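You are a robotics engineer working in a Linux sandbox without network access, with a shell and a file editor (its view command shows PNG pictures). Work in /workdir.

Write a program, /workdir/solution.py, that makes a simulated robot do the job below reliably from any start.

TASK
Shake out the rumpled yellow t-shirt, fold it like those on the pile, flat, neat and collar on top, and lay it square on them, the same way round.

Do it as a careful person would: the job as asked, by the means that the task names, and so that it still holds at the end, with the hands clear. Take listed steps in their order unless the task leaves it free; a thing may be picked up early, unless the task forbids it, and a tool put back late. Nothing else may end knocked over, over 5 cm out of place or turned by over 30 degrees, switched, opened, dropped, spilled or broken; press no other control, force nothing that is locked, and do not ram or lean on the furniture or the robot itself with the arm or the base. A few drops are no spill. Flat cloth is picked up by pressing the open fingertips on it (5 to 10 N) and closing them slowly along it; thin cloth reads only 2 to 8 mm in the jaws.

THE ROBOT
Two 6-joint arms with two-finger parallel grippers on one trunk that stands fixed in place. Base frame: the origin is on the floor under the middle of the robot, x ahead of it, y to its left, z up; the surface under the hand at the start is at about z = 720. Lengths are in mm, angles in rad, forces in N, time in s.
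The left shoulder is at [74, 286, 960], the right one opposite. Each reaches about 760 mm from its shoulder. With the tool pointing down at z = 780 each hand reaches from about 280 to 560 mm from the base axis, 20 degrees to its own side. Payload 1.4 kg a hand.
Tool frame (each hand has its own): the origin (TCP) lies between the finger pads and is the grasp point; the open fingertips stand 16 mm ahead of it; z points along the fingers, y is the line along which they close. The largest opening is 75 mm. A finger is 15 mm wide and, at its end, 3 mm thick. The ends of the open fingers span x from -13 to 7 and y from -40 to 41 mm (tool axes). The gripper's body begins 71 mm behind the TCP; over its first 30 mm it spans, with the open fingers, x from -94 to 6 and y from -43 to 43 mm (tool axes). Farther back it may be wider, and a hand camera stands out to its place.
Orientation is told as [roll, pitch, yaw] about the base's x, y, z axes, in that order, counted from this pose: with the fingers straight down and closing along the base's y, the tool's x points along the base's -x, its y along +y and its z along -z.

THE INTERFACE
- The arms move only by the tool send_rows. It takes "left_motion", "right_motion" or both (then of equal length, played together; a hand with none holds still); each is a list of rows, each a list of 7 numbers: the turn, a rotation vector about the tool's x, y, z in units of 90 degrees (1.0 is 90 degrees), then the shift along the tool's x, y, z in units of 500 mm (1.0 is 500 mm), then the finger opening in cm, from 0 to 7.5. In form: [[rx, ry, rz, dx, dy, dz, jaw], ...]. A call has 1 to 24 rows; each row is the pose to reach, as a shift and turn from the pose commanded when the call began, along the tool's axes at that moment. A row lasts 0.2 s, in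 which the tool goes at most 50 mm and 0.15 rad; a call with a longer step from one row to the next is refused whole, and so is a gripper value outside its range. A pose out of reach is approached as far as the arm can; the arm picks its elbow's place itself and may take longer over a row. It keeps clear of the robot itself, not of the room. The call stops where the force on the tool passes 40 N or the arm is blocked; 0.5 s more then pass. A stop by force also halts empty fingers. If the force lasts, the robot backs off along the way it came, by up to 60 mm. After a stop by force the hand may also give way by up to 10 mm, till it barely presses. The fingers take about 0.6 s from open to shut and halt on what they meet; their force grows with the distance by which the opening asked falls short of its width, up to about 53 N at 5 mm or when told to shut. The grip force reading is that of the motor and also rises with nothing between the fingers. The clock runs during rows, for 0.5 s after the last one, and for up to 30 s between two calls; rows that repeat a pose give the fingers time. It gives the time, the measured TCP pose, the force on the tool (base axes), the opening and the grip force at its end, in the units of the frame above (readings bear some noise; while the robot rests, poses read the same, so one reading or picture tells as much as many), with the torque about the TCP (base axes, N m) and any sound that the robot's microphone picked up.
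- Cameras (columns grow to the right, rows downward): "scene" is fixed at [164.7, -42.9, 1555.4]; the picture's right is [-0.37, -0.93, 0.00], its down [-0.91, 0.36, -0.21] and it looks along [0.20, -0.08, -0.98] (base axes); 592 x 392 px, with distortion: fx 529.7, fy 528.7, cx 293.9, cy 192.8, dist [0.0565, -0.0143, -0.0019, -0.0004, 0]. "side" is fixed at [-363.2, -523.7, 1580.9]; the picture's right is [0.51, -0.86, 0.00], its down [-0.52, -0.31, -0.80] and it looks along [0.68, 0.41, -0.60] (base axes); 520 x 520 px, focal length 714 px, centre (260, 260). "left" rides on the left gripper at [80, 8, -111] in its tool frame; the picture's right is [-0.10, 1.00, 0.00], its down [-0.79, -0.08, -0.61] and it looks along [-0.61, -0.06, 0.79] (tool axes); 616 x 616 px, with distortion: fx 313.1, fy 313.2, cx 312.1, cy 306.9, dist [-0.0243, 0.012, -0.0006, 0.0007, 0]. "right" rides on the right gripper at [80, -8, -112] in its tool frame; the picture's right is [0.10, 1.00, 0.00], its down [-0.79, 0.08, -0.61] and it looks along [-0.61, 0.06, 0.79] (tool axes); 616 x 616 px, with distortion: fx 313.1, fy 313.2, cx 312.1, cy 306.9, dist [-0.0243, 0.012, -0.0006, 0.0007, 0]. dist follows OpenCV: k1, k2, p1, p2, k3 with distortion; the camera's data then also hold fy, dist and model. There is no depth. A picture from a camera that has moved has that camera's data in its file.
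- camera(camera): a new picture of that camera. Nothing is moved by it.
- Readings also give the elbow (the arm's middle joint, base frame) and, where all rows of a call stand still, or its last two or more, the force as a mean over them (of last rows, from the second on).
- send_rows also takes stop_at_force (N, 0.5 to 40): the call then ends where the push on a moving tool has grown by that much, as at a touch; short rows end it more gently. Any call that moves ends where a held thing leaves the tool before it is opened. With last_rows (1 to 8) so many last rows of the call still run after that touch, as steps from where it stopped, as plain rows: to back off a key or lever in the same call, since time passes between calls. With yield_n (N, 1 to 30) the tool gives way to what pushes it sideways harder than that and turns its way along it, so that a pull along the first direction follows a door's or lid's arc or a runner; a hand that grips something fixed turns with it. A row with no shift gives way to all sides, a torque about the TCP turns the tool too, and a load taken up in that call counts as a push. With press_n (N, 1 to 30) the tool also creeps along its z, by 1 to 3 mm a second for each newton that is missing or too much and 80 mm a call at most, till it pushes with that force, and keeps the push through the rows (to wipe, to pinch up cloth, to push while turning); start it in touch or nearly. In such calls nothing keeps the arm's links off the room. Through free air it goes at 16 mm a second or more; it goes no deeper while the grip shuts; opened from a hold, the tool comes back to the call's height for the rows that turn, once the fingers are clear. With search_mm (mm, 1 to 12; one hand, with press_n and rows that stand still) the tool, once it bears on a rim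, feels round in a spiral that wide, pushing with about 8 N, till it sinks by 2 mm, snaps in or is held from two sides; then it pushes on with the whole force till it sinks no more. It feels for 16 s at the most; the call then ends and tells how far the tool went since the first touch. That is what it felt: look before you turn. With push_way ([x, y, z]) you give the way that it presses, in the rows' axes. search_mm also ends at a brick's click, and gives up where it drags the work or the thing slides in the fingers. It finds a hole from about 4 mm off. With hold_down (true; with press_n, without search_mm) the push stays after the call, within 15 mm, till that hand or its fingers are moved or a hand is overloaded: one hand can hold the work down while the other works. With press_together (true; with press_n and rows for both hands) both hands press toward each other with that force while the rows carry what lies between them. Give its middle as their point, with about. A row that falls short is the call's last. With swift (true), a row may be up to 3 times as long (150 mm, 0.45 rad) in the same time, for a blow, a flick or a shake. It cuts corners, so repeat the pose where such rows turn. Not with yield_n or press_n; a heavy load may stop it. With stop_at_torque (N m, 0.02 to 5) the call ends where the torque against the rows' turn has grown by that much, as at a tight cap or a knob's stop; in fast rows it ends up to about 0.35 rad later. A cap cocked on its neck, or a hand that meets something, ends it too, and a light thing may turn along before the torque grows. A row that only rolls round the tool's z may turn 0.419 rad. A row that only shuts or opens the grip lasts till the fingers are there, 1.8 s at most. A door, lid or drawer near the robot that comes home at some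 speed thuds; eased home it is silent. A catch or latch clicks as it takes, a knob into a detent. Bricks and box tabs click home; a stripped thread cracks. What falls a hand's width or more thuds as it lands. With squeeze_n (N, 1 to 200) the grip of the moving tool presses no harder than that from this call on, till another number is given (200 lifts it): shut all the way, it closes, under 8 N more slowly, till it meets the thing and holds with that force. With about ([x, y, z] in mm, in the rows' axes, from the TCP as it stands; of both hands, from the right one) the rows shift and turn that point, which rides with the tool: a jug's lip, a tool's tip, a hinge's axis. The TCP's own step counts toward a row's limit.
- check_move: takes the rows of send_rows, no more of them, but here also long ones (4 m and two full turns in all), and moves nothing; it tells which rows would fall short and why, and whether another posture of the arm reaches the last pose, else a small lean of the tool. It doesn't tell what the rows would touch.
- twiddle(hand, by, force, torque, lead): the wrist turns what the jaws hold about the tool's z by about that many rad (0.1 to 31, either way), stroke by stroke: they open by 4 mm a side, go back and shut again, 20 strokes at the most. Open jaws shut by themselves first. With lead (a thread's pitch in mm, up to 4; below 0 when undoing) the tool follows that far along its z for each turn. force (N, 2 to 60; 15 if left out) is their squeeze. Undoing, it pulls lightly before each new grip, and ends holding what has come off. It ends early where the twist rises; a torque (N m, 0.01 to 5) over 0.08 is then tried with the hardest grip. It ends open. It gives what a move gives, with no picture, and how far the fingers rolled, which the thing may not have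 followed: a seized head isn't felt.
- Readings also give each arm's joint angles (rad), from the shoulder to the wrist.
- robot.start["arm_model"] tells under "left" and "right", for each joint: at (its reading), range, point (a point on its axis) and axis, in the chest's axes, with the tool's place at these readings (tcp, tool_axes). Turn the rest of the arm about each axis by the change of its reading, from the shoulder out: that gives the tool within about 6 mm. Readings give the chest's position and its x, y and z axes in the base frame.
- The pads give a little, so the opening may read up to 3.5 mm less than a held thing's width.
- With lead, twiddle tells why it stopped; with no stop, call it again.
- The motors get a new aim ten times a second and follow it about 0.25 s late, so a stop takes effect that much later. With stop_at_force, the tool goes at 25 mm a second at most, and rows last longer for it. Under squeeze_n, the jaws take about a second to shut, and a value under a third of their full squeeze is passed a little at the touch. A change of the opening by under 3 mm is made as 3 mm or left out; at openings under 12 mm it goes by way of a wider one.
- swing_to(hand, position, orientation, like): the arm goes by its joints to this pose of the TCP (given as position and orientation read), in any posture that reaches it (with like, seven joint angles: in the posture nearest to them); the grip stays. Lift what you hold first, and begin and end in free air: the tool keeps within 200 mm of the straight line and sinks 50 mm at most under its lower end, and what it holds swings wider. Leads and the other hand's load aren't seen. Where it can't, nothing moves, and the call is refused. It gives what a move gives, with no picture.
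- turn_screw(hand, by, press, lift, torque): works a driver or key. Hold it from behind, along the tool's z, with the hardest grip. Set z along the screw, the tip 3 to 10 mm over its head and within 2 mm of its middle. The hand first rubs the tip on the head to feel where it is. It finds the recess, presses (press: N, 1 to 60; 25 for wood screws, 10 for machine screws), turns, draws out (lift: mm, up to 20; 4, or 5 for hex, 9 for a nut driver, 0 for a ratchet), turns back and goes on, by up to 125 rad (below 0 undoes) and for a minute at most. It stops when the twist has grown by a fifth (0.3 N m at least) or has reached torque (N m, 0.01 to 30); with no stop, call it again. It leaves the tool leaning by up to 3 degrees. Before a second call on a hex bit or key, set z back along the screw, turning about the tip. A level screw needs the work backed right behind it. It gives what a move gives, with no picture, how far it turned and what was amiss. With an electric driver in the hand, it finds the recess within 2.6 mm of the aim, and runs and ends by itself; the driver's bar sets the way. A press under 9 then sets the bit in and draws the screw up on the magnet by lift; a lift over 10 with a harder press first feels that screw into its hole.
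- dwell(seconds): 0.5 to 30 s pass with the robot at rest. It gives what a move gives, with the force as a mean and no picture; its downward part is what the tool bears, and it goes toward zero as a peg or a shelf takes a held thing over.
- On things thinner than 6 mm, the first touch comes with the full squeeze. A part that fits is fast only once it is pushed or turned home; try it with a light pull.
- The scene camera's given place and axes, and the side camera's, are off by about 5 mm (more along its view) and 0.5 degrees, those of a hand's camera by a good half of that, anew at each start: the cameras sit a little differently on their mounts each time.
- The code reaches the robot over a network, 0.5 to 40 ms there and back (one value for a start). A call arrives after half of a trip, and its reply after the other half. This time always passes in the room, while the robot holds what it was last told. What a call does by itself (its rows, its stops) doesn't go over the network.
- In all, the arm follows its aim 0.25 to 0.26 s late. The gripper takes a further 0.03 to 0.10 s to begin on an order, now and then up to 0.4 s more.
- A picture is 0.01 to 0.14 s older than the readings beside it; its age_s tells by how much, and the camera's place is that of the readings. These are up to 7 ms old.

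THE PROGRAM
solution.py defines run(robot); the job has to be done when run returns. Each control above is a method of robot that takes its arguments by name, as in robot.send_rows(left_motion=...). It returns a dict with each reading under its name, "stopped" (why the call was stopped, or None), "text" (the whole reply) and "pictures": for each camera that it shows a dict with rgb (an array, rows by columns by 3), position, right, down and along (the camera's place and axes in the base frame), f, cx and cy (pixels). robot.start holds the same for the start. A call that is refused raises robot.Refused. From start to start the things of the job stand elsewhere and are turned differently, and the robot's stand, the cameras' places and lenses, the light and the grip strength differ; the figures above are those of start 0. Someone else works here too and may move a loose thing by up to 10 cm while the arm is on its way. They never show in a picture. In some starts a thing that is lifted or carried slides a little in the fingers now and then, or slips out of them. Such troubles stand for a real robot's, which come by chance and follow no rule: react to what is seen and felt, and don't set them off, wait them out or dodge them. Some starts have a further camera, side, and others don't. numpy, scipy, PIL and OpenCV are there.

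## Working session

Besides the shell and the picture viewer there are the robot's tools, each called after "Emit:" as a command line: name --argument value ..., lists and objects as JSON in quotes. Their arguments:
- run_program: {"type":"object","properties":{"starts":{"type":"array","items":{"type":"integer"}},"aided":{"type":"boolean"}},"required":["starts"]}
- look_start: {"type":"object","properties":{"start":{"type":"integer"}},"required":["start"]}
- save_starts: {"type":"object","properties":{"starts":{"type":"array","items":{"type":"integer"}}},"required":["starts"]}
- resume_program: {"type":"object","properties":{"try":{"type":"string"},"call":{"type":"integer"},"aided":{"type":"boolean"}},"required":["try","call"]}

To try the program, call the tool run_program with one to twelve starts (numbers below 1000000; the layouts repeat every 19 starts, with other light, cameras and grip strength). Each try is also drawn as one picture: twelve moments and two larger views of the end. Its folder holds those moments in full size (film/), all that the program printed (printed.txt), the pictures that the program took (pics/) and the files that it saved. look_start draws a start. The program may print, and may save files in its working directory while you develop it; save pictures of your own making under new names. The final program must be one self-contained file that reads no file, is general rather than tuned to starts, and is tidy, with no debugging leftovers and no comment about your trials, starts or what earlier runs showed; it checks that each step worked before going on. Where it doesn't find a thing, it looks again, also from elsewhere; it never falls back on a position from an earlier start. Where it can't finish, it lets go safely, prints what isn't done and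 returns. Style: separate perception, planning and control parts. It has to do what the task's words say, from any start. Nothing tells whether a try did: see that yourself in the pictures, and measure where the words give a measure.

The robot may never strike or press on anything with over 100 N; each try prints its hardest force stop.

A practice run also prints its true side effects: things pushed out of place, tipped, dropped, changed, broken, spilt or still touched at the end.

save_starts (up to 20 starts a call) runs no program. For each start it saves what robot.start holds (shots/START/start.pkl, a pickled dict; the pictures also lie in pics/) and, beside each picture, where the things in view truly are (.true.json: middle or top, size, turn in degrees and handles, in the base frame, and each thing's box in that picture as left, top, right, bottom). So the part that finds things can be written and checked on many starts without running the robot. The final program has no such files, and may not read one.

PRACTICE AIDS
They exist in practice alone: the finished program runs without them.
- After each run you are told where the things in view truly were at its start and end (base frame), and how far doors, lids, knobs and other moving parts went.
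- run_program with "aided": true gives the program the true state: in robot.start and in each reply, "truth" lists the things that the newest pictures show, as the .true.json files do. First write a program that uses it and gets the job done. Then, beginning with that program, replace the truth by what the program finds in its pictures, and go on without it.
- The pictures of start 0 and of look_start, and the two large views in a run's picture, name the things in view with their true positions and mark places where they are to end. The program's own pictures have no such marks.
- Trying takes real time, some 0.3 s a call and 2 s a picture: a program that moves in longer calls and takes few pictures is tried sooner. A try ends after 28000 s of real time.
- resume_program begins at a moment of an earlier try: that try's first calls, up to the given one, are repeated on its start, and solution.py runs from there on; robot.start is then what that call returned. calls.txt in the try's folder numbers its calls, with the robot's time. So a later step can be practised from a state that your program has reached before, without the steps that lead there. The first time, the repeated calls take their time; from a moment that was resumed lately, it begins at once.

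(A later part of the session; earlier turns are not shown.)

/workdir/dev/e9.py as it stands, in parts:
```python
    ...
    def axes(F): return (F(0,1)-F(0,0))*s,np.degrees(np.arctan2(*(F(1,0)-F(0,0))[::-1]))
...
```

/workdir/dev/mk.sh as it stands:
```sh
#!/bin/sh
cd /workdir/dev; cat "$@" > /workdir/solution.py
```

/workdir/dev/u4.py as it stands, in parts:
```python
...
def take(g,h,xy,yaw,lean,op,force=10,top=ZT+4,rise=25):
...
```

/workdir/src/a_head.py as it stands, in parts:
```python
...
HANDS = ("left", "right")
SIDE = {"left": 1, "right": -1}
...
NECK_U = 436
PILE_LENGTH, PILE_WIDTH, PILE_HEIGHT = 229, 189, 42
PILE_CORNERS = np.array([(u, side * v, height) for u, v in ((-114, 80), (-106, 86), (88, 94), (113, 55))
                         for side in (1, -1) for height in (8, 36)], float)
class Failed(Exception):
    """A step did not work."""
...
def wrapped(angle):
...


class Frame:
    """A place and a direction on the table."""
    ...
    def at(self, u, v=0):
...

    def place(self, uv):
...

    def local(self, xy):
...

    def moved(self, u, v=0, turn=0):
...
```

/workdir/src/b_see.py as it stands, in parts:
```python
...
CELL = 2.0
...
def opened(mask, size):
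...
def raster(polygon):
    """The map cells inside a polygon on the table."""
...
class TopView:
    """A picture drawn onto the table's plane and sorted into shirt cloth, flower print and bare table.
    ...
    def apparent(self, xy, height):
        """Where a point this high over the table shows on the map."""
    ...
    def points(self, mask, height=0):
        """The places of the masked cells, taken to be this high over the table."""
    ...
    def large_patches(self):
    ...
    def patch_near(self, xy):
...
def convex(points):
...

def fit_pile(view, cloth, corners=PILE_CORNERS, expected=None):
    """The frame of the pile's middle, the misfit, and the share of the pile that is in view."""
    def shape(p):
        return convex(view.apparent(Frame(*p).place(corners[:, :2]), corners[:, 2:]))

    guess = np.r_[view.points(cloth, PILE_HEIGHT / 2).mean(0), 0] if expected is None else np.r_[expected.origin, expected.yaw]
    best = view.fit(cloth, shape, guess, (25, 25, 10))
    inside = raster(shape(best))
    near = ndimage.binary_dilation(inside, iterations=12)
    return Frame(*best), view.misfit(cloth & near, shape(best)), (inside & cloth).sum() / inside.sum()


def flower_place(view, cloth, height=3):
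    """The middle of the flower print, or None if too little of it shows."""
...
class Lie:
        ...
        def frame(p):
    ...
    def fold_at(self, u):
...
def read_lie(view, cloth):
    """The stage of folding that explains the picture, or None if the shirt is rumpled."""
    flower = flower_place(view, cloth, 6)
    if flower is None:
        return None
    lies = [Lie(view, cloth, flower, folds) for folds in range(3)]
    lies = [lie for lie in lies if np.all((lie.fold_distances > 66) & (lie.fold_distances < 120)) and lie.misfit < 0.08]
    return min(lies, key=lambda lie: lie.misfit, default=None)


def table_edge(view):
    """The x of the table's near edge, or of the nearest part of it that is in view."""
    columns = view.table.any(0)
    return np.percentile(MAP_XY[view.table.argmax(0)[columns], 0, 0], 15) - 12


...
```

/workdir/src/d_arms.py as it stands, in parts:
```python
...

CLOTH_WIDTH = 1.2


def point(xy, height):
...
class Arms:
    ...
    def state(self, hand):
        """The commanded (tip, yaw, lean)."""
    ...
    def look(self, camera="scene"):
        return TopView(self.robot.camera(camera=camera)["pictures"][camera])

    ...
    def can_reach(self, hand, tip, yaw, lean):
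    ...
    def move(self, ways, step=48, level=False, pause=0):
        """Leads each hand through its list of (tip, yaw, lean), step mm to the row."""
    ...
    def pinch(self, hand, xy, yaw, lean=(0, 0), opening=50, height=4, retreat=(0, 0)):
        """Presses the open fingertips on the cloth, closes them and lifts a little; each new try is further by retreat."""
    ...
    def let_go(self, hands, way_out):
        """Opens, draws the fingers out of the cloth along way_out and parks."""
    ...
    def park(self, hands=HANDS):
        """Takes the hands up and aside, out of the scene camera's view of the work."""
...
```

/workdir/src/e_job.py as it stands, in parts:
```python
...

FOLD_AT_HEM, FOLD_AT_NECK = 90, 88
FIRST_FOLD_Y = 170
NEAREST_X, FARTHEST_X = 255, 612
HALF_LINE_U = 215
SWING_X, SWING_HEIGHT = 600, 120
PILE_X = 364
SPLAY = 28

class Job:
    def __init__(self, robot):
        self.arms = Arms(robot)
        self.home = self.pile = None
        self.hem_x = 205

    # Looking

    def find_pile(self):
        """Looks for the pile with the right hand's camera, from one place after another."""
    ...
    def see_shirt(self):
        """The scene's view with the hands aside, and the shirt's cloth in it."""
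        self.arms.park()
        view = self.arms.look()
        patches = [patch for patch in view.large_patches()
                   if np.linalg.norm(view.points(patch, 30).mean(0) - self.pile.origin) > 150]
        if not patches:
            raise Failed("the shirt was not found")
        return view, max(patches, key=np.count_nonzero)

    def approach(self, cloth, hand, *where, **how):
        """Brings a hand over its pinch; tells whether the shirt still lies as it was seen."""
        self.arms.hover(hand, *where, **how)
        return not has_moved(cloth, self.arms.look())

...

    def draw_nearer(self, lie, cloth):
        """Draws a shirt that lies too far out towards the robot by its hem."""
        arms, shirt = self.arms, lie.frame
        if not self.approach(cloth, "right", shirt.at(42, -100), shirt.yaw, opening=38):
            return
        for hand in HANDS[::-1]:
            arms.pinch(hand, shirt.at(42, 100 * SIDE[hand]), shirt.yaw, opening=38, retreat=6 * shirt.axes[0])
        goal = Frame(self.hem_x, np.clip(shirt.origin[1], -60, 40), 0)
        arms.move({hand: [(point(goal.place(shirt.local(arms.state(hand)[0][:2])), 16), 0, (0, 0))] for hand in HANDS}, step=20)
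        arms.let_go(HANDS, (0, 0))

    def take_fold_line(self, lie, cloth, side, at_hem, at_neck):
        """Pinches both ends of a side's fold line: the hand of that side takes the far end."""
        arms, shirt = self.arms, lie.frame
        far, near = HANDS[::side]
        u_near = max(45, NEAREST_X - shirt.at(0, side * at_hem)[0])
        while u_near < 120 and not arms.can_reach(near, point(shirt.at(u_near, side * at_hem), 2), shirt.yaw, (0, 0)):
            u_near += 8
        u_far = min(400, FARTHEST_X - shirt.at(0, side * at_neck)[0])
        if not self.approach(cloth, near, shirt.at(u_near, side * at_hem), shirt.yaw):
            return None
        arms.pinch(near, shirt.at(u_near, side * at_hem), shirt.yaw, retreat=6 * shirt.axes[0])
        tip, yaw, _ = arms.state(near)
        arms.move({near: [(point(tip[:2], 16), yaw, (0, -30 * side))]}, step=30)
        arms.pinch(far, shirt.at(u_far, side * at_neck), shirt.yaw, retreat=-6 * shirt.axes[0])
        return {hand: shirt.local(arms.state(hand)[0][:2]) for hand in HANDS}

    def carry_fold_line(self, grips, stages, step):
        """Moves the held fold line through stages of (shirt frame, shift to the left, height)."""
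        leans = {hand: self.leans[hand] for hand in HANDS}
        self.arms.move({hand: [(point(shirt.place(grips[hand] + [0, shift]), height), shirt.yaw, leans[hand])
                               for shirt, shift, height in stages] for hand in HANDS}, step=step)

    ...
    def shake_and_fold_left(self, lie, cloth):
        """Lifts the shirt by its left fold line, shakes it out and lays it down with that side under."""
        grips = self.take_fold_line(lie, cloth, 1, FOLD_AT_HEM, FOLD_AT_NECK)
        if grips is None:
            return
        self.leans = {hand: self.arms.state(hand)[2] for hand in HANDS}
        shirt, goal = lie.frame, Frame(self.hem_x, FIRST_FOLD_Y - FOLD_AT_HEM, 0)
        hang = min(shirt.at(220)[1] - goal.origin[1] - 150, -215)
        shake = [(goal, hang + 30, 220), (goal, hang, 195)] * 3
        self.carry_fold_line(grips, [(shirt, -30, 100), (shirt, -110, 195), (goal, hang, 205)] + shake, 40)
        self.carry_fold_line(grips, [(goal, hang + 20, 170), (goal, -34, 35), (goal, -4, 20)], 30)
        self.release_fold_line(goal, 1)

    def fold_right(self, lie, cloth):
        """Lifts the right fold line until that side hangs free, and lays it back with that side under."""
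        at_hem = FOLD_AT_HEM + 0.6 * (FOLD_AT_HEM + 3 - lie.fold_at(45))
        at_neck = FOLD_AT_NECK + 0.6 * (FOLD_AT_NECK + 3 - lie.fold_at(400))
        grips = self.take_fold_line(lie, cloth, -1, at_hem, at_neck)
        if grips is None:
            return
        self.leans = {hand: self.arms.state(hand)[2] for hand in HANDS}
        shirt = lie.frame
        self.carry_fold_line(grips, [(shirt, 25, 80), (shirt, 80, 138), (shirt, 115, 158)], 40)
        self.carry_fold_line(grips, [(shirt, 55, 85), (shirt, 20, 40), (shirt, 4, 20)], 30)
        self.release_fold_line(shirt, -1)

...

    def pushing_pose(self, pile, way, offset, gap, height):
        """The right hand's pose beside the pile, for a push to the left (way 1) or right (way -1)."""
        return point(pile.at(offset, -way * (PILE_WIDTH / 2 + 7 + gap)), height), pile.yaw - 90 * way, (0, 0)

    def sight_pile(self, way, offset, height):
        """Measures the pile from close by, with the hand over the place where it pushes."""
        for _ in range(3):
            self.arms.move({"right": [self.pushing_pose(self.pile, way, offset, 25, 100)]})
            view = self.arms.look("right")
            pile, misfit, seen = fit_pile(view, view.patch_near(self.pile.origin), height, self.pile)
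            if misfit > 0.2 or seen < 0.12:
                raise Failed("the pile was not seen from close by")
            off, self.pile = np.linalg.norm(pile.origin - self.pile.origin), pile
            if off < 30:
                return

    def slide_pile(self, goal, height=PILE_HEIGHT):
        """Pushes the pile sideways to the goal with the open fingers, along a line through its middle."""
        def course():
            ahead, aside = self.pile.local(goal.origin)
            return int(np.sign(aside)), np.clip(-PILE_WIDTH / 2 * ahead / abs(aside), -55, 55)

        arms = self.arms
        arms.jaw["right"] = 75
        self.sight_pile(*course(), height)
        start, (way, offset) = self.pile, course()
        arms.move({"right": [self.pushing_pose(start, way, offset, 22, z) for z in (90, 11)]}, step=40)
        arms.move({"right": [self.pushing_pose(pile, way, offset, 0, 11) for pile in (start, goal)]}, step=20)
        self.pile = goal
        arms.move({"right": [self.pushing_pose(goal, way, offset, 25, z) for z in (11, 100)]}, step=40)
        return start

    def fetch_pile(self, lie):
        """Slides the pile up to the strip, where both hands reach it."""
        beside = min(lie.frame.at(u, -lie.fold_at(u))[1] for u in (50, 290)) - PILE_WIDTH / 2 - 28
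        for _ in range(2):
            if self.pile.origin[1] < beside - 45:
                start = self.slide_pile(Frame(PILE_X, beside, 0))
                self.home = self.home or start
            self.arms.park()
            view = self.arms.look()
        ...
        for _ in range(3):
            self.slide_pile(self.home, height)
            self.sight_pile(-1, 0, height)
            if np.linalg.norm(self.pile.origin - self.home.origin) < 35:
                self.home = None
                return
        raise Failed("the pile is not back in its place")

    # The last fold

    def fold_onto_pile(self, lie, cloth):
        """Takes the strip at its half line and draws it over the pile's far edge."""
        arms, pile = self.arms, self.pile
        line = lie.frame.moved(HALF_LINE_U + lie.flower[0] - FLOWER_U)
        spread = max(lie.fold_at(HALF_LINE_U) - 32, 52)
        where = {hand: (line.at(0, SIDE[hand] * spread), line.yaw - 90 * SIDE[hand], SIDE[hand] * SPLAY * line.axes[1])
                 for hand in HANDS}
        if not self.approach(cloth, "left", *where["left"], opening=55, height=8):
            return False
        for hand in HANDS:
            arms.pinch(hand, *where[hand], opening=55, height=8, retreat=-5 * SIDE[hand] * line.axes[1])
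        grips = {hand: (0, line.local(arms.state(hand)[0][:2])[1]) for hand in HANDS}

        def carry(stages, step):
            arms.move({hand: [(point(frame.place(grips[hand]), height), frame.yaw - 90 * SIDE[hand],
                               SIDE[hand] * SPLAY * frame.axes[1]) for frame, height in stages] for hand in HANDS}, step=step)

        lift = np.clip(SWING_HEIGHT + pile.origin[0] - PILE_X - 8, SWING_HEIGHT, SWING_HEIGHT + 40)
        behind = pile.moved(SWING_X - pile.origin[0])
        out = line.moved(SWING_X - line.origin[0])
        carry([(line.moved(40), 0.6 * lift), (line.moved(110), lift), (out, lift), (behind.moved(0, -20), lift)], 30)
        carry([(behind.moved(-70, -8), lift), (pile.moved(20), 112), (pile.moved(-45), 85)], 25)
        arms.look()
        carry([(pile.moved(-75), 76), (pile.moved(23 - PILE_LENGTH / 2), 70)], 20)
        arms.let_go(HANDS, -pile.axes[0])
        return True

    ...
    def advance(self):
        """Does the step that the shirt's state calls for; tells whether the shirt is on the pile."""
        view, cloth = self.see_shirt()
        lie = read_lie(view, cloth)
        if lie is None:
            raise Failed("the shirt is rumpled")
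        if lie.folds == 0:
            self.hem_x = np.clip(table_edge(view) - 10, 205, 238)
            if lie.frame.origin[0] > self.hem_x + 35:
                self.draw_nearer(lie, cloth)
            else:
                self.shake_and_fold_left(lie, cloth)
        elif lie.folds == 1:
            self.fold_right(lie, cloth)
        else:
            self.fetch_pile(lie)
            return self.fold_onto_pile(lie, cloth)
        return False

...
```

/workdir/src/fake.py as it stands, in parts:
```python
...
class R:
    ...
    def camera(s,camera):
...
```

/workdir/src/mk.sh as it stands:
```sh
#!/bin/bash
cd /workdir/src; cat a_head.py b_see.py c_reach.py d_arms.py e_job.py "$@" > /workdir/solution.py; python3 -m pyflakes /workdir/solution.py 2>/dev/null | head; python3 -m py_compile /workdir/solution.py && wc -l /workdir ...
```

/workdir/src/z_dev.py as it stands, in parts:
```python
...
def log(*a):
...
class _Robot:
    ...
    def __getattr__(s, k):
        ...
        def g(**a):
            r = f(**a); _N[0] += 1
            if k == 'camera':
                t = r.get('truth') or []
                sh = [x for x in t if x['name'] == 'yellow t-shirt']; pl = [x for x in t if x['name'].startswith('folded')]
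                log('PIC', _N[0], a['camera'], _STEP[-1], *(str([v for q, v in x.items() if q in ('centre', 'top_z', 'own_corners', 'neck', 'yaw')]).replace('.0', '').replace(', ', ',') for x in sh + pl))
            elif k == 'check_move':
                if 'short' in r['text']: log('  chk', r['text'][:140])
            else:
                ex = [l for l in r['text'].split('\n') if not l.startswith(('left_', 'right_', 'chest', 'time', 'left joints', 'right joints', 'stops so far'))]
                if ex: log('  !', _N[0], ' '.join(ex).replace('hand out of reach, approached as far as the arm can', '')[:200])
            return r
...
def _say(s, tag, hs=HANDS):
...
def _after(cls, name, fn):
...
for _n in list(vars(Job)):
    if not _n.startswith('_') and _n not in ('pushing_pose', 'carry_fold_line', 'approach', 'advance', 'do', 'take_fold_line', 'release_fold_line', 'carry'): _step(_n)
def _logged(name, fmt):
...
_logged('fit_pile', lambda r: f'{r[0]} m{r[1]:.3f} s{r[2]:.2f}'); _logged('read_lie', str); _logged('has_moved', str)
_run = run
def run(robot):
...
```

View /workdir/m1.png

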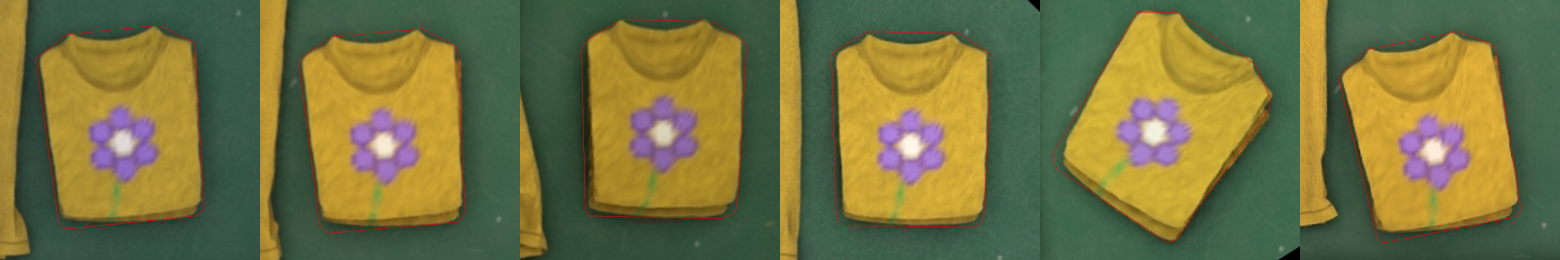

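```bash
cd /workdir/src; python3 - <<'E'
s=open('a_head.py').read()
s=s.replace("((-114, 80), (-106, 86), (88, 94), (113, 55))","((-113, 80), (-106, 86), (86, 94), (103, 55))")
open('a_head.py','w').write(s)
s=open('d_arms.py').read()
s=s.replace('''TopView(self.robot.camera(camera=camera)["pictures"][camera])''','''TopView(self.robot.camera(camera=camera)["pictures"][camera], ROWS_AHEAD_OF_FINGERS * (camera in HANDS))''')
s=s.replace("CLOTH_WIDTH = 1.2\n","CLOTH_WIDTH = 1.2\nROWS_AHEAD_OF_FINGERS = 240\n")
open('d_arms.py','w').write(s)
s=open('b_see.py').read()
s=s.replace('''def table_edge''','''class Packet:
    """The folded shirt on the pile, measured in the pile's frame."""

    def __init__(self, view, cloth, pile):
        uv = pile.local(view.points(opened(cloth, 3), PACKET_HEIGHT))
        self.corners = np.vstack([PILE_CORNERS, np.insert(convex(uv), 2, PACKET_HEIGHT, axis=1)])
        self.low, self.high = uv.min(0), uv.max(0)
        flower = flower_place(view, cloth, PACKET_HEIGHT + 6)
        self.flower = None if flower is None else pile.local(flower)
        self.sides = [(uv[part, 1].max(), uv[part, 1].min()) for part in (uv[:, 0] < -60, np.abs(uv[:, 0]) < 30, uv[:, 0] > 50)]


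def table_edge''')
open('b_see.py','w').write(s)
s=open('a_head.py').read()
s=s.replace("PILE_CORNERS =","PACKET_HEIGHT = 60\nPILE_CORNERS =");open('a_head.py','w').write(s)

s=open('e_job.py').read()
s=s.replace('''FOLD_AT_HEM, FOLD_AT_NECK = 90, 88''','''FOLD_AT_HEM, FOLD_AT_NECK = 84, 84
STRIP_WIDTH = 174
INWARD = {"near": 115, "far": 115}''').replace("SWING_X, SWING_HEIGHT = 600, 120\nPILE_X = 364","SWING_X, SWING_HEIGHT = 610, 105\nPILE_X = 345\nPUSH_LEAN = 18")
s=s.replace("        self.hem_x = 205\n","        self.pile_corners = PILE_CORNERS\n        self.hem_x = 210\n")
a=s.index('    def draw_nearer');b=s.index('    def carry_fold_line')
s=s[:a]+'''    def take(self, shirt, cloth, spots, opening=50):
        """Pinches the shirt at a (u, v) for each hand, in that order; returns where it is held, or None if it has moved."""
        arms, first = self.arms, next(iter(spots))
        if not self.approach(cloth, first, shirt.place(spots[first]), shirt.yaw, opening=opening):
            return None
        for hand, (u, v) in spots.items():
            arms.pinch(hand, shirt.at(u, v), shirt.yaw, opening=opening, retreat=6 * np.sign(220 - u) * shirt.axes[0])
            if hand == first and np.ptp([v for _, v in spots.values()]) < 100:
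                arms.move({hand: [(point(arms.state(hand)[0][:2], 16), shirt.yaw, (0, 30 * SIDE[hand]))]}, step=30)
        return {hand: shirt.local(arms.state(hand)[0][:2]) for hand in HANDS}

    def fold_line(self, shirt, side, at_hem, at_neck):
        """Both ends of a side's fold line, as far as they are in reach: the hand of that side takes the far end."""
        far, near = HANDS[::side]
        u_near = max(42, NEAREST_X - shirt.at(0, side * at_hem)[0])
        while u_near < 120 and not self.arms.can_reach(near, point(shirt.at(u_near, side * at_hem), 2), shirt.yaw, (0, 0)):
            u_near += 8
        return {near: (u_near, side * at_hem), far: (min(400, FARTHEST_X - shirt.at(0, side * at_neck)[0]), side * at_neck)}

    def draw_to(self, lie, cloth, goal):
        """Draws the spread shirt over the table by the edge that faces the goal."""
        shirt = lie.frame
        ahead, aside = shirt.local(goal.at(220)) - (220, 0)
        if abs(aside) > 1.5 * abs(ahead):
            spots = self.fold_line(shirt, int(np.sign(aside)), 120, 120)
        else:
            spots = {hand: (380 if ahead > 0 else 42, 105 * SIDE[hand]) for hand in HANDS}
        grips = self.take(shirt, cloth, spots, opening=38)
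        if grips is not None:
            self.carry_fold_line(grips, [(goal, 0, 16)], 20)
            self.arms.let_go(HANDS, (0, 0))

'''+s[b:]
s=s.replace('''        leans = {hand: self.leans[hand] for hand in HANDS}
        self.arms.move({hand: [(point(shirt.place(grips[hand] + [0, shift]), height), shirt.yaw, leans[hand])
''','''        self.arms.move({hand: [(point(shirt.place(grips[hand] + [0, shift[grips[hand][0] > 220 and 1 or 0] if isinstance(shift, tuple) else shift]), height), shirt.yaw, self.leans[hand])
''')
s=s.replace("        return {hand: shirt.local(arms.state(hand)[0][:2]) for hand in HANDS}","        self.leans = {hand: arms.state(hand)[2] for hand in HANDS}\n        return {hand: shirt.local(arms.state(hand)[0][:2]) for hand in HANDS}")
s=s.replace("        self.leans = {hand: self.arms.state(hand)[2] for hand in HANDS}\n","")
s=s.replace("self.take_fold_line(lie, cloth, 1, FOLD_AT_HEM, FOLD_AT_NECK)","self.take(lie.frame, cloth, self.fold_line(lie.frame, 1, FOLD_AT_HEM, FOLD_AT_NECK))")
s=s.replace("self.take_fold_line(lie, cloth, -1, at_hem, at_neck)","self.take(lie.frame, cloth, self.fold_line(lie.frame, -1, at_hem, at_neck))")
s=s.replace('''        at_hem = FOLD_AT_HEM + 0.6 * (FOLD_AT_HEM + 3 - lie.fold_at(45))
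        at_neck = FOLD_AT_NECK + 0.6 * (FOLD_AT_NECK + 3 - lie.fold_at(400))
''','''        at_hem, at_neck = (STRIP_WIDTH / 2 + 0.5 * (STRIP_WIDTH / 2 - lie.fold_at(u)) for u in (45, 400))
''')
s=s.replace('''[(shirt, 25, 80), (shirt, 80, 138), (shirt, 115, 158)], 40)
        self.carry_fold_line(grips, [(shirt, 55, 85), (shirt, 20, 40), (shirt, 4, 20)], 30)''','''[(shirt, 25, 80), (shirt, 80, 138), (shirt, (INWARD["near"], INWARD["far"]), 158)], 40)
        self.carry_fold_line(grips, [(shirt, (INWARD["near"] * 0.5, INWARD["far"] * 0.5), 85), (shirt, 20, 40), (shirt, 4, 20)], 30)''')
a=s.index('    def pushing_pose');b=s.index('    # The last fold')
s=s[:a]+'''    def pushing_pose(self, pile, way, offset, gap, height):
        """The right hand's pose beside the pile, for a push to the left (way 1) or right (way -1)."""
        return (point(pile.at(offset, -way * (PILE_WIDTH / 2 + gap)), height), pile.yaw - 93 * way,
                -way * PUSH_LEAN * pile.axes[1])

    def sight_pile(self, way):
        """Measures the pile from close by, with the hand over the side on which it pushes."""
        for _ in range(3):
            self.arms.move({"right": [self.pushing_pose(self.pile, way, 0, 22, 95)]})
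            view = self.arms.look("right")
            pile, misfit, seen = fit_pile(view, view.patch_near(self.pile.origin), self.pile_corners, self.pile)
            if misfit > 0.2 or seen < 0.12:
                raise Failed("the pile was not seen from close by")
            off, self.pile = np.linalg.norm(pile.origin - self.pile.origin), pile
            if off < 35:
                return

    def slide_pile(self, goal):
        """Pushes the pile sideways to the goal by its lower shirt, and measures it after each stretch."""
        arms, way = self.arms, int(np.sign(goal.origin[1] - self.pile.origin[1]))
        arms.jaw["right"] = 75
        for _ in range(6):
            self.sight_pile(way)
            self.home = self.home or self.pile
            if way * (goal.origin[1] - self.pile.origin[1]) < 18:
                return
            end, offset = next_stretch(self.pile, goal, way)
            arms.move({"right": [self.pushing_pose(self.pile, way, offset, 22, z) for z in (70, 12)]}, step=40)
            arms.move({"right": [self.pushing_pose(pile, way, offset, 0, 12) for pile in (self.pile, end)]}, step=20)
            self.pile = end
            arms.move({"right": [self.pushing_pose(end, way, offset, 22, z) for z in (12, 70)]}, step=40)
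        raise Failed("the pile does not slide")

    def fetch_pile(self, lie):
        """Slides the pile up to the strip, where both hands reach it."""
        beside = min(lie.frame.at(u, -lie.fold_at(u))[1] for u in (50, 290)) - PILE_WIDTH / 2 - 28
        for _ in range(2):
            if self.pile.origin[1] < beside - 45:
                self.slide_pile(Frame(PILE_X, beside, 3))
            self.arms.park()
            view = self.arms.look()
            self.pile, misfit, seen = fit_pile(view, view.patch_near(self.pile.at(0, -40)), expected=self.pile)
            if misfit < 0.12 and seen > 0.3 and self.pile.origin[1] > beside - 45:
                return
            self.find_pile()
        raise Failed("the pile could not be slid up to the shirt")

    def return_pile(self):
        """Slides the pile back to where it stood."""
        self.slide_pile(self.home)
        if np.linalg.norm(self.pile.origin - self.home.origin) > 40:
            raise Failed("the pile is not back in its place")

'''+s[b:]
s=s.replace('''class Job:''','''def next_stretch(pile, goal, way):
    """The pile's frame after the next push, and how far from the middle of its side to push it."""
    ahead, aside = goal.origin - pile.origin
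    stretches = np.ceil(abs(aside) / 135)
    aside /= stretches
    ahead = np.clip(ahead / max(stretches - 0.6, 1), -0.7 * abs(aside), 0.7 * abs(aside))
    turn = np.clip(wrapped(goal.yaw - pile.yaw), -0.1 * abs(aside), 0.1 * abs(aside))
    end = Frame(*(pile.origin + (ahead, aside)), pile.yaw + turn)
    du, dv = pile.moved(0, 0, turn / 2).local(end.origin)
    return end, np.clip((way * 80 ** 2 * np.radians(turn) - PILE_WIDTH / 2 * du) / abs(dv), -60, 60)


class Job:''')
s=s.replace("spread = max(lie.fold_at(HALF_LINE_U) - 32, 52)","spread = max(lie.fold_at(HALF_LINE_U) - 32, 52)")
a=s.index('        lift = np.clip');b=s.index('        arms.let_go(HANDS, -pile.axes[0])')
s=s[:a]+'''        swing_x = np.clip(pile.origin[0] + 255, SWING_X, SWING_X + 25)
        lift = SWING_HEIGHT + np.clip(pile.origin[0] + 255 - swing_x, 0, 40)
        behind = pile.moved(swing_x - pile.origin[0])
        out = line.moved(swing_x - line.origin[0])
        carry([(line.moved(40), 0.6 * lift), (line.moved(110), lift), (out, lift), (behind.moved(0, -20), lift)], 30)
        arms.look()
        carry([(behind.moved(-70, -8), lift), (pile.moved(20), min(lift, 105)), (pile.moved(-45), 85),
               (pile.moved(-75), 76), (pile.moved(23 - PILE_LENGTH / 2), 70)], 25)
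'''+s[b:]
s=s.replace('''            self.hem_x = np.clip(table_edge(view) - 10, 205, 238)
            if lie.frame.origin[0] > self.hem_x + 35:
                self.draw_nearer(lie, cloth)
''','''            self.hem_x = np.clip(table_edge(view) - 15, 210, 232)
            goal = Frame(self.hem_x, np.clip(lie.frame.origin[1], -70, 35), 0)
            if np.abs(goal.local(lie.frame.place([(0, 0), (NECK_U, 0)])) - [(0, 0), (NECK_U, 0)]).max(0) @ (1, 0) > 25 or abs(lie.frame.origin[1] - goal.origin[1]) > 20:
                self.draw_to(lie, cloth, goal)
''')
s=s.replace('''        self.arms.look()
        self.return_pile(PILE_HEIGHT + 20)
''','''        view = self.arms.look()
        self.pile_corners = Packet(view, view.patch_near(self.pile.origin), self.pile).corners
        self.return_pile()
''')
open('e_job.py','w').write(s)
s=open('b_see.py').read()
s=s.replace("(lie.fold_distances > 66)","(lie.fold_distances > 58)")
open('b_see.py','w').write(s)
s=open('z_dev.py').read()
s=s.replace("'take_fold_line', ","'take', 'fold_line', 'sight_pile', ")
s=s.replace("if ex: log('  !', _N[0],","if ex: log('  !', _N[0], *([np.round(r[h+'_wrist_force']) for h in HANDS] if r.get('stopped') else []),")
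s=s.replace("_run = run","""_P = Packet.__init__
def _pi(s, *a): _P(s, *a); log('  = packet', s.low.round(), s.high.round(), 'fl', s.flower if s.flower is None else s.flower.round(), 'sides', np.round(s.sides).tolist())
Packet.__init__ = _pi
_after(Arms, 'move', lambda s, r, ways, **k: _say(s, 'push', ['right']) if _STEP[-1] == 'slide_pile' and k.get('step') == 20 else None)
LAY = {(190,-64):0,(190,5):1,(197,-12):2,(203,20):3,(225,-43):4,(204,-15):5,(165,18):6,(171,-31):7,(234,-80):8,(205,-45):9,(170,10):10,(323,-92):11,(153,-40):12,(184,60):13,(162,-78):14,(165,61):15,(315,48):16,(228,99):17}
def layout(robot):
    t = [x for x in robot.start.get('truth', []) if x['name'] == 'yellow t-shirt']
    if not t: return -1
    c = np.mean(t[0]['own_corners'][:2], 0)[:2]; k = min(LAY, key=lambda k: np.hypot(*(c - k)))
    return LAY[k] if np.hypot(*(c - k)) < 4 else 18
_run = run""")
open('z_dev.py','w').write(s)
open('v1.py','w').write('''
def setup(robot):
    global SWING_HEIGHT
    import os
    L = layout(robot)
    z, inw = {0:(90,0),1:(105,1),2:(120,1),3:(90,1),5:(105,0),6:(120,0),9:(105,1),10:(90,0),11:(105,1),15:(105,0),16:(105,0),17:(90,1)}.get(L,(105,0))
    SWING_HEIGHT = z
    if inw: INWARD.update(near=90, far=145)
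    log('V', L, z, INWARD, os.getcwd())
''')
E
./mk.sh z_dev.py v1.py; cat fake.py | head -60
```

```text
839 /workdir/solution.py
import sys,os,pickle,numpy as np,cv2
os.makedirs('/tmp/fk',exist_ok=True);os.chdir('/tmp/fk')
G={};exec(open('/workdir/solution.py').read(),G);globals().update({k:G[k] for k in('Frame','Rotation','FINGERS_DOWN','folded_outline','HANDS')})
class R:
    class Refused(Exception):pass
    def __init__(s,hem=(190,-64,-2),pile=(371,-488,0)):
        s.start=pickle.load(open('/workdir/shots/0/start.pkl','rb'));s.st=dict(s.start);s.shirt=Frame(*hem);s.folds=0;s.pile=Frame(*pile);s.held={};s.rel=0;s.on=False
    def pose(s,h):return np.array(s.st[h+'_position'],float),Rotation.from_euler('xyz',s.st[h+'_orientation']).as_matrix()@FINGERS_DOWN
    def check_move(s,**k):return dict(text='every row is in reach')
    def dwell(s,**k):return dict(s.st)
    def send_rows(s,**k):
        n=0
        for h in HANDS:
            rows=k.get(h+'_motion')
            if not rows:continue
            assert 1<=len(rows)<=24 and (n in(0,len(rows)));n=len(rows);p,Q=s.pose(h);pp,QQ=p,Q;m=3 if k.get('swift') else 1
            for r in rows:
                assert 0<=r[6]<=7.5
                a=p+Q@np.array(r[3:6])*500;A=Q@Rotation.from_rotvec(np.array(r[:3])*np.pi/2).as_matrix()
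                assert np.linalg.norm(a-pp)<=50*m and Rotation.from_matrix(A@QQ.T).magnitude()<=.15*m,(a,pp)
                t=a+16*A[:,2];mg=G['pose_margin'](h,t,A)
                if mg<-6:print('margin',h,t.round(),round(float(mg)))
                if h=='right' and t[2]<745 and r[6]>7:
                    u,v=s.pile.local(t[:2])
                    if abs(u)<115 and abs(v)<101:s.pile=Frame(*(s.pile.origin+(a-pp)[:2]),0)
                pp,QQ=a,A
            s.st[h+'_position']=list(a);s.st[h+'_orientation']=list(Rotation.from_matrix(A@FINGERS_DOWN).as_euler('xyz'))
            if r[6]==0:s.held.setdefault(h,t)
            elif h in s.held:
                t0=s.held.pop(h);s.rel+=1
                if s.rel%2==0:
                    if s.shirt.origin[0]>280:s.shirt=Frame(235,-40,0)
                    else:
                        s.folds+=1;s.shirt=Frame(200,80,0);s.on=s.folds>2
            s.st[h+'_grip_width']=r[6]*10 or 3.5;s.st[h+'_wrist_force']=[0,0,8 if 'press_n' in k else 0]
        s.st['time']+=.2*n+.5;s.st.update(stopped=None,text='time: 1');return dict(s.st)
    def camera(s,camera):
        c=dict(s.start['pictures'][camera]);c['dist']=np.zeros(5)
        if camera in HANDS:
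            p,Q=s.pose(camera);c.update(position=p+Q@[80,-8,-112],right=Q@[.1,1,0],down=Q@[-.79,.08,-.61],along=Q@[-.61,.06,.79])
        H,W=c['rgb'].shape[:2];im=np.zeros((H,W,3),np.uint8);im[:]=(50,110,75)
        def poly(P,z,col):
            P=np.vstack([np.linspace(a,b,8) for a,b in zip(P,np.roll(P,-1,0))]);q=G['project'](c,np.c_[P,np.full(len(P),720+z)]);q=q[q[:,0]!=-10]
            if len(q)>2:cv2.fillPoly(im,[q.round().astype(np.int32)],col)
        def fl(p,z):poly(p+38*np.c_[np.cos(np.arange(12)*.52),np.sin(np.arange(12)*.52)],z,(170,110,200))
        Yc=(200,160,40)
        if not s.on:poly(s.shirt.place(folded_outline(*[(90,90)]*s.folds)),3,Yc);fl(s.shirt.at(309),3)
        for z in range(8,60 if s.on else 40,7):poly(s.pile.place([(-114,94),(92,94),(112,55),(112,-55),(92,-94),(-114,-94)]),z,Yc)
        fl(s.pile.at(-10),z);c['rgb']=im
        return dict(s.st,pictures={camera:c})
if __name__=='__main__':
    r=R(*eval(sys.argv[1])) if len(sys.argv)>1 else R();G['run'](r);print(r.pile,r.st['time'])
```

```bash
cd /workdir/src; sed -i 's/abs(v)<101/abs(v)<94/; s/if s.shirt.origin\[0\]>280:s.shirt=Frame(235,-40,0)/if s.folds==0 and (abs(s.shirt.origin[0]-210)>25 or s.shirt.origin[1]>55):s.shirt=Frame(212,0,0)/' fake.py; for a in "((190,-64,-2),(371,-488,0))" "((165,61,2),(371,-338,0))" "((228,99,2),(371,-288,0))" "((315,48,2),(471,-338,0))"; do python3 fake.py "$a" | sort | uniq -c | sort -rn | head -12; grep -E '^>|FAILED|Error|packet' /tmp/fk/log.txt | cut -d' ' -f3-4 | tr '\n' ';'; echo; done; grep -E 'push|fit_pile' /tmp/fk/log.txt | cut -c1-120
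```

```text
      1 F(361,-499,0.0) 134.19999999999993
find_pile real;see_shirt real;shake_and_fold_left Lie0;see_shirt real;fold_right Lie1;see_shirt real;fetch_pile Lie2;slide_pile F(345,-132,3.0);fold_onto_pile Lie2;[-124 -95];return_pile real;slide_pile F(373,-490,2.4);
      1 F(363,-348,0.0) 139.09999999999994
find_pile real;see_shirt real;draw_to Lie0;see_shirt real;shake_and_fold_left Lie0;see_shirt real;fold_right Lie1;see_shirt real;fetch_pile Lie2;slide_pile F(345,-132,3.0);fold_onto_pile Lie2;[-122 -94];return_pile real;slide_pile F(373,-341,2.4);
      1 Not done: the shirt is rumpled
      1 F(371,-288,0.0) 23.900000000000002
find_pile real;see_shirt real;draw_to Lie0;see_shirt real;
      1 Not done: the shirt is rumpled
      1 F(471,-338,0.0) 21.199999999999996
find_pile real;see_shirt real;draw_to Lie0;see_shirt real;
= fit_pile F(474,-338,0.8) m0.022 s1.00
= fit_pile F(585,-63,-26.4) m0.036 s0.17
```

```bash
cd /workdir/src; python3 - <<'E'
s=open('e_job.py').read()
a=s.index('        patches = [patch for patch in view.large_patches()\n');b=s.index('    def approach')
s=s[:a]+'''        return view, cloth_beside(view, self.pile)

'''+s[b:]
open('e_job.py','w').write(s)
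s=open('b_see.py').read()
s=s.replace('''def fit_pile(view, cloth, corners=PILE_CORNERS, expected=None):
    """The frame of the pile's middle, the misfit, and the share of the pile that is in view."""
    def shape(p):
        return convex(view.apparent(Frame(*p).place(corners[:, :2]), corners[:, 2:]))
''','''def silhouette(view, pile, corners=PILE_CORNERS):
    return convex(view.apparent(pile.place(corners[:, :2]), corners[:, 2:]))


def cloth_beside(view, pile):
    """The largest piece of cloth that is not part of the pile."""
    gap = ndimage.distance_transform_edt(~raster(silhouette(view, pile))) * CELL
    pieces = [patch & (gap > 25) if (patch & (gap == 0)).sum() > 200 else patch for patch in view.large_patches()]
    labels, _ = ndimage.label(opened(np.any(pieces + [gap < 0], 0), 5))
    areas = np.bincount(labels.ravel())[1:] * CELL ** 2
    if areas.max(initial=0) < 8000:
        raise Failed("the shirt was not found")
    return labels == 1 + areas.argmax()


def fit_pile(view, cloth, corners=PILE_CORNERS, expected=None):
    """The frame of the pile's middle, the misfit, and the share of the pile that is in view."""
    def shape(p):
        return silhouette(view, Frame(*p), corners)
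''')
open('b_see.py','w').write(s)
E
./mk.sh z_dev.py v1.py;sed -i 's/s.shirt=Frame(212,0,0)/s.shirt=Frame(212,35,0)/' fake.py; for a in "((228,99,2),(371,-288,0))" "((315,48,2),(471,-338,0))"; do python3 fake.py "$a" | sort | uniq -c | sort -rn | head -12; grep -E '^>|FAILED|Error|packet' /tmp/fk/log.txt | cut -d' ' -f3-4 | tr '\n' ';'; echo; done; grep -E 'push|fit_pile' /tmp/fk/log.txt | cut -c1-120
```

```text
850 /workdir/solution.py
      1 F(357,-292,0.0) 140.79999999999998
find_pile real;see_shirt real;draw_to Lie0;see_shirt real;shake_and_fold_left Lie0;see_shirt real;fold_right Lie1;see_shirt real;fetch_pile Lie2;slide_pile F(345,-132,3.0);fold_onto_pile Lie2;[-122 -95];return_pile real;slide_pile F(372,-292,1.9);
      1 F(459,-344,0.0) 141.1
find_pile real;see_shirt real;draw_to Lie0;see_shirt real;shake_and_fold_left Lie0;see_shirt real;fold_right Lie1;see_shirt real;fetch_pile Lie2;slide_pile F(345,-132,3.0);fold_onto_pile Lie2;[-120 -94];return_pile real;slide_pile F(473,-341,2.2);
= fit_pile F(474,-338,0.8) m0.022 s1.00
= fit_pile F(585,-63,-26.4) m0.036 s0.17
= fit_pile F(473,-341,2.2) m0.003 s0.60
[67] t=86 push |r [465 -328 730] y-90 l[1 -18] d[0 0 -2] F[0 0 0] w75.0 0
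= fit_pile F(403,-236,2.4) m0.006 s0.57
[72] t=91 push |r [397 -224 730] y-90 l[1 -18] d[-0 0 -2] F[0 0 0] w75.0 0
= fit_pile F(345,-132,2.3) m0.003 s0.58
= fit_pile F(345,-128,0.0) m0.034 s1.00
= fit_pile F(353,-129,-0.2) m0.015 s0.49
[98] t=130 push |r [363 -143 730] y95 l[-1 18] d[-0 -0 -2] F[0 0 0] w75.0 0
= fit_pile F(423,-248,-0.2) m0.014 s0.44
[103] t=135 push |r [418 -249 730] y95 l[-1 18] d[-0 -0 -2] F[0 0 0] w75.0 0
= fit_pile F(468,-344,-0.2) m0.014 s0.49
```

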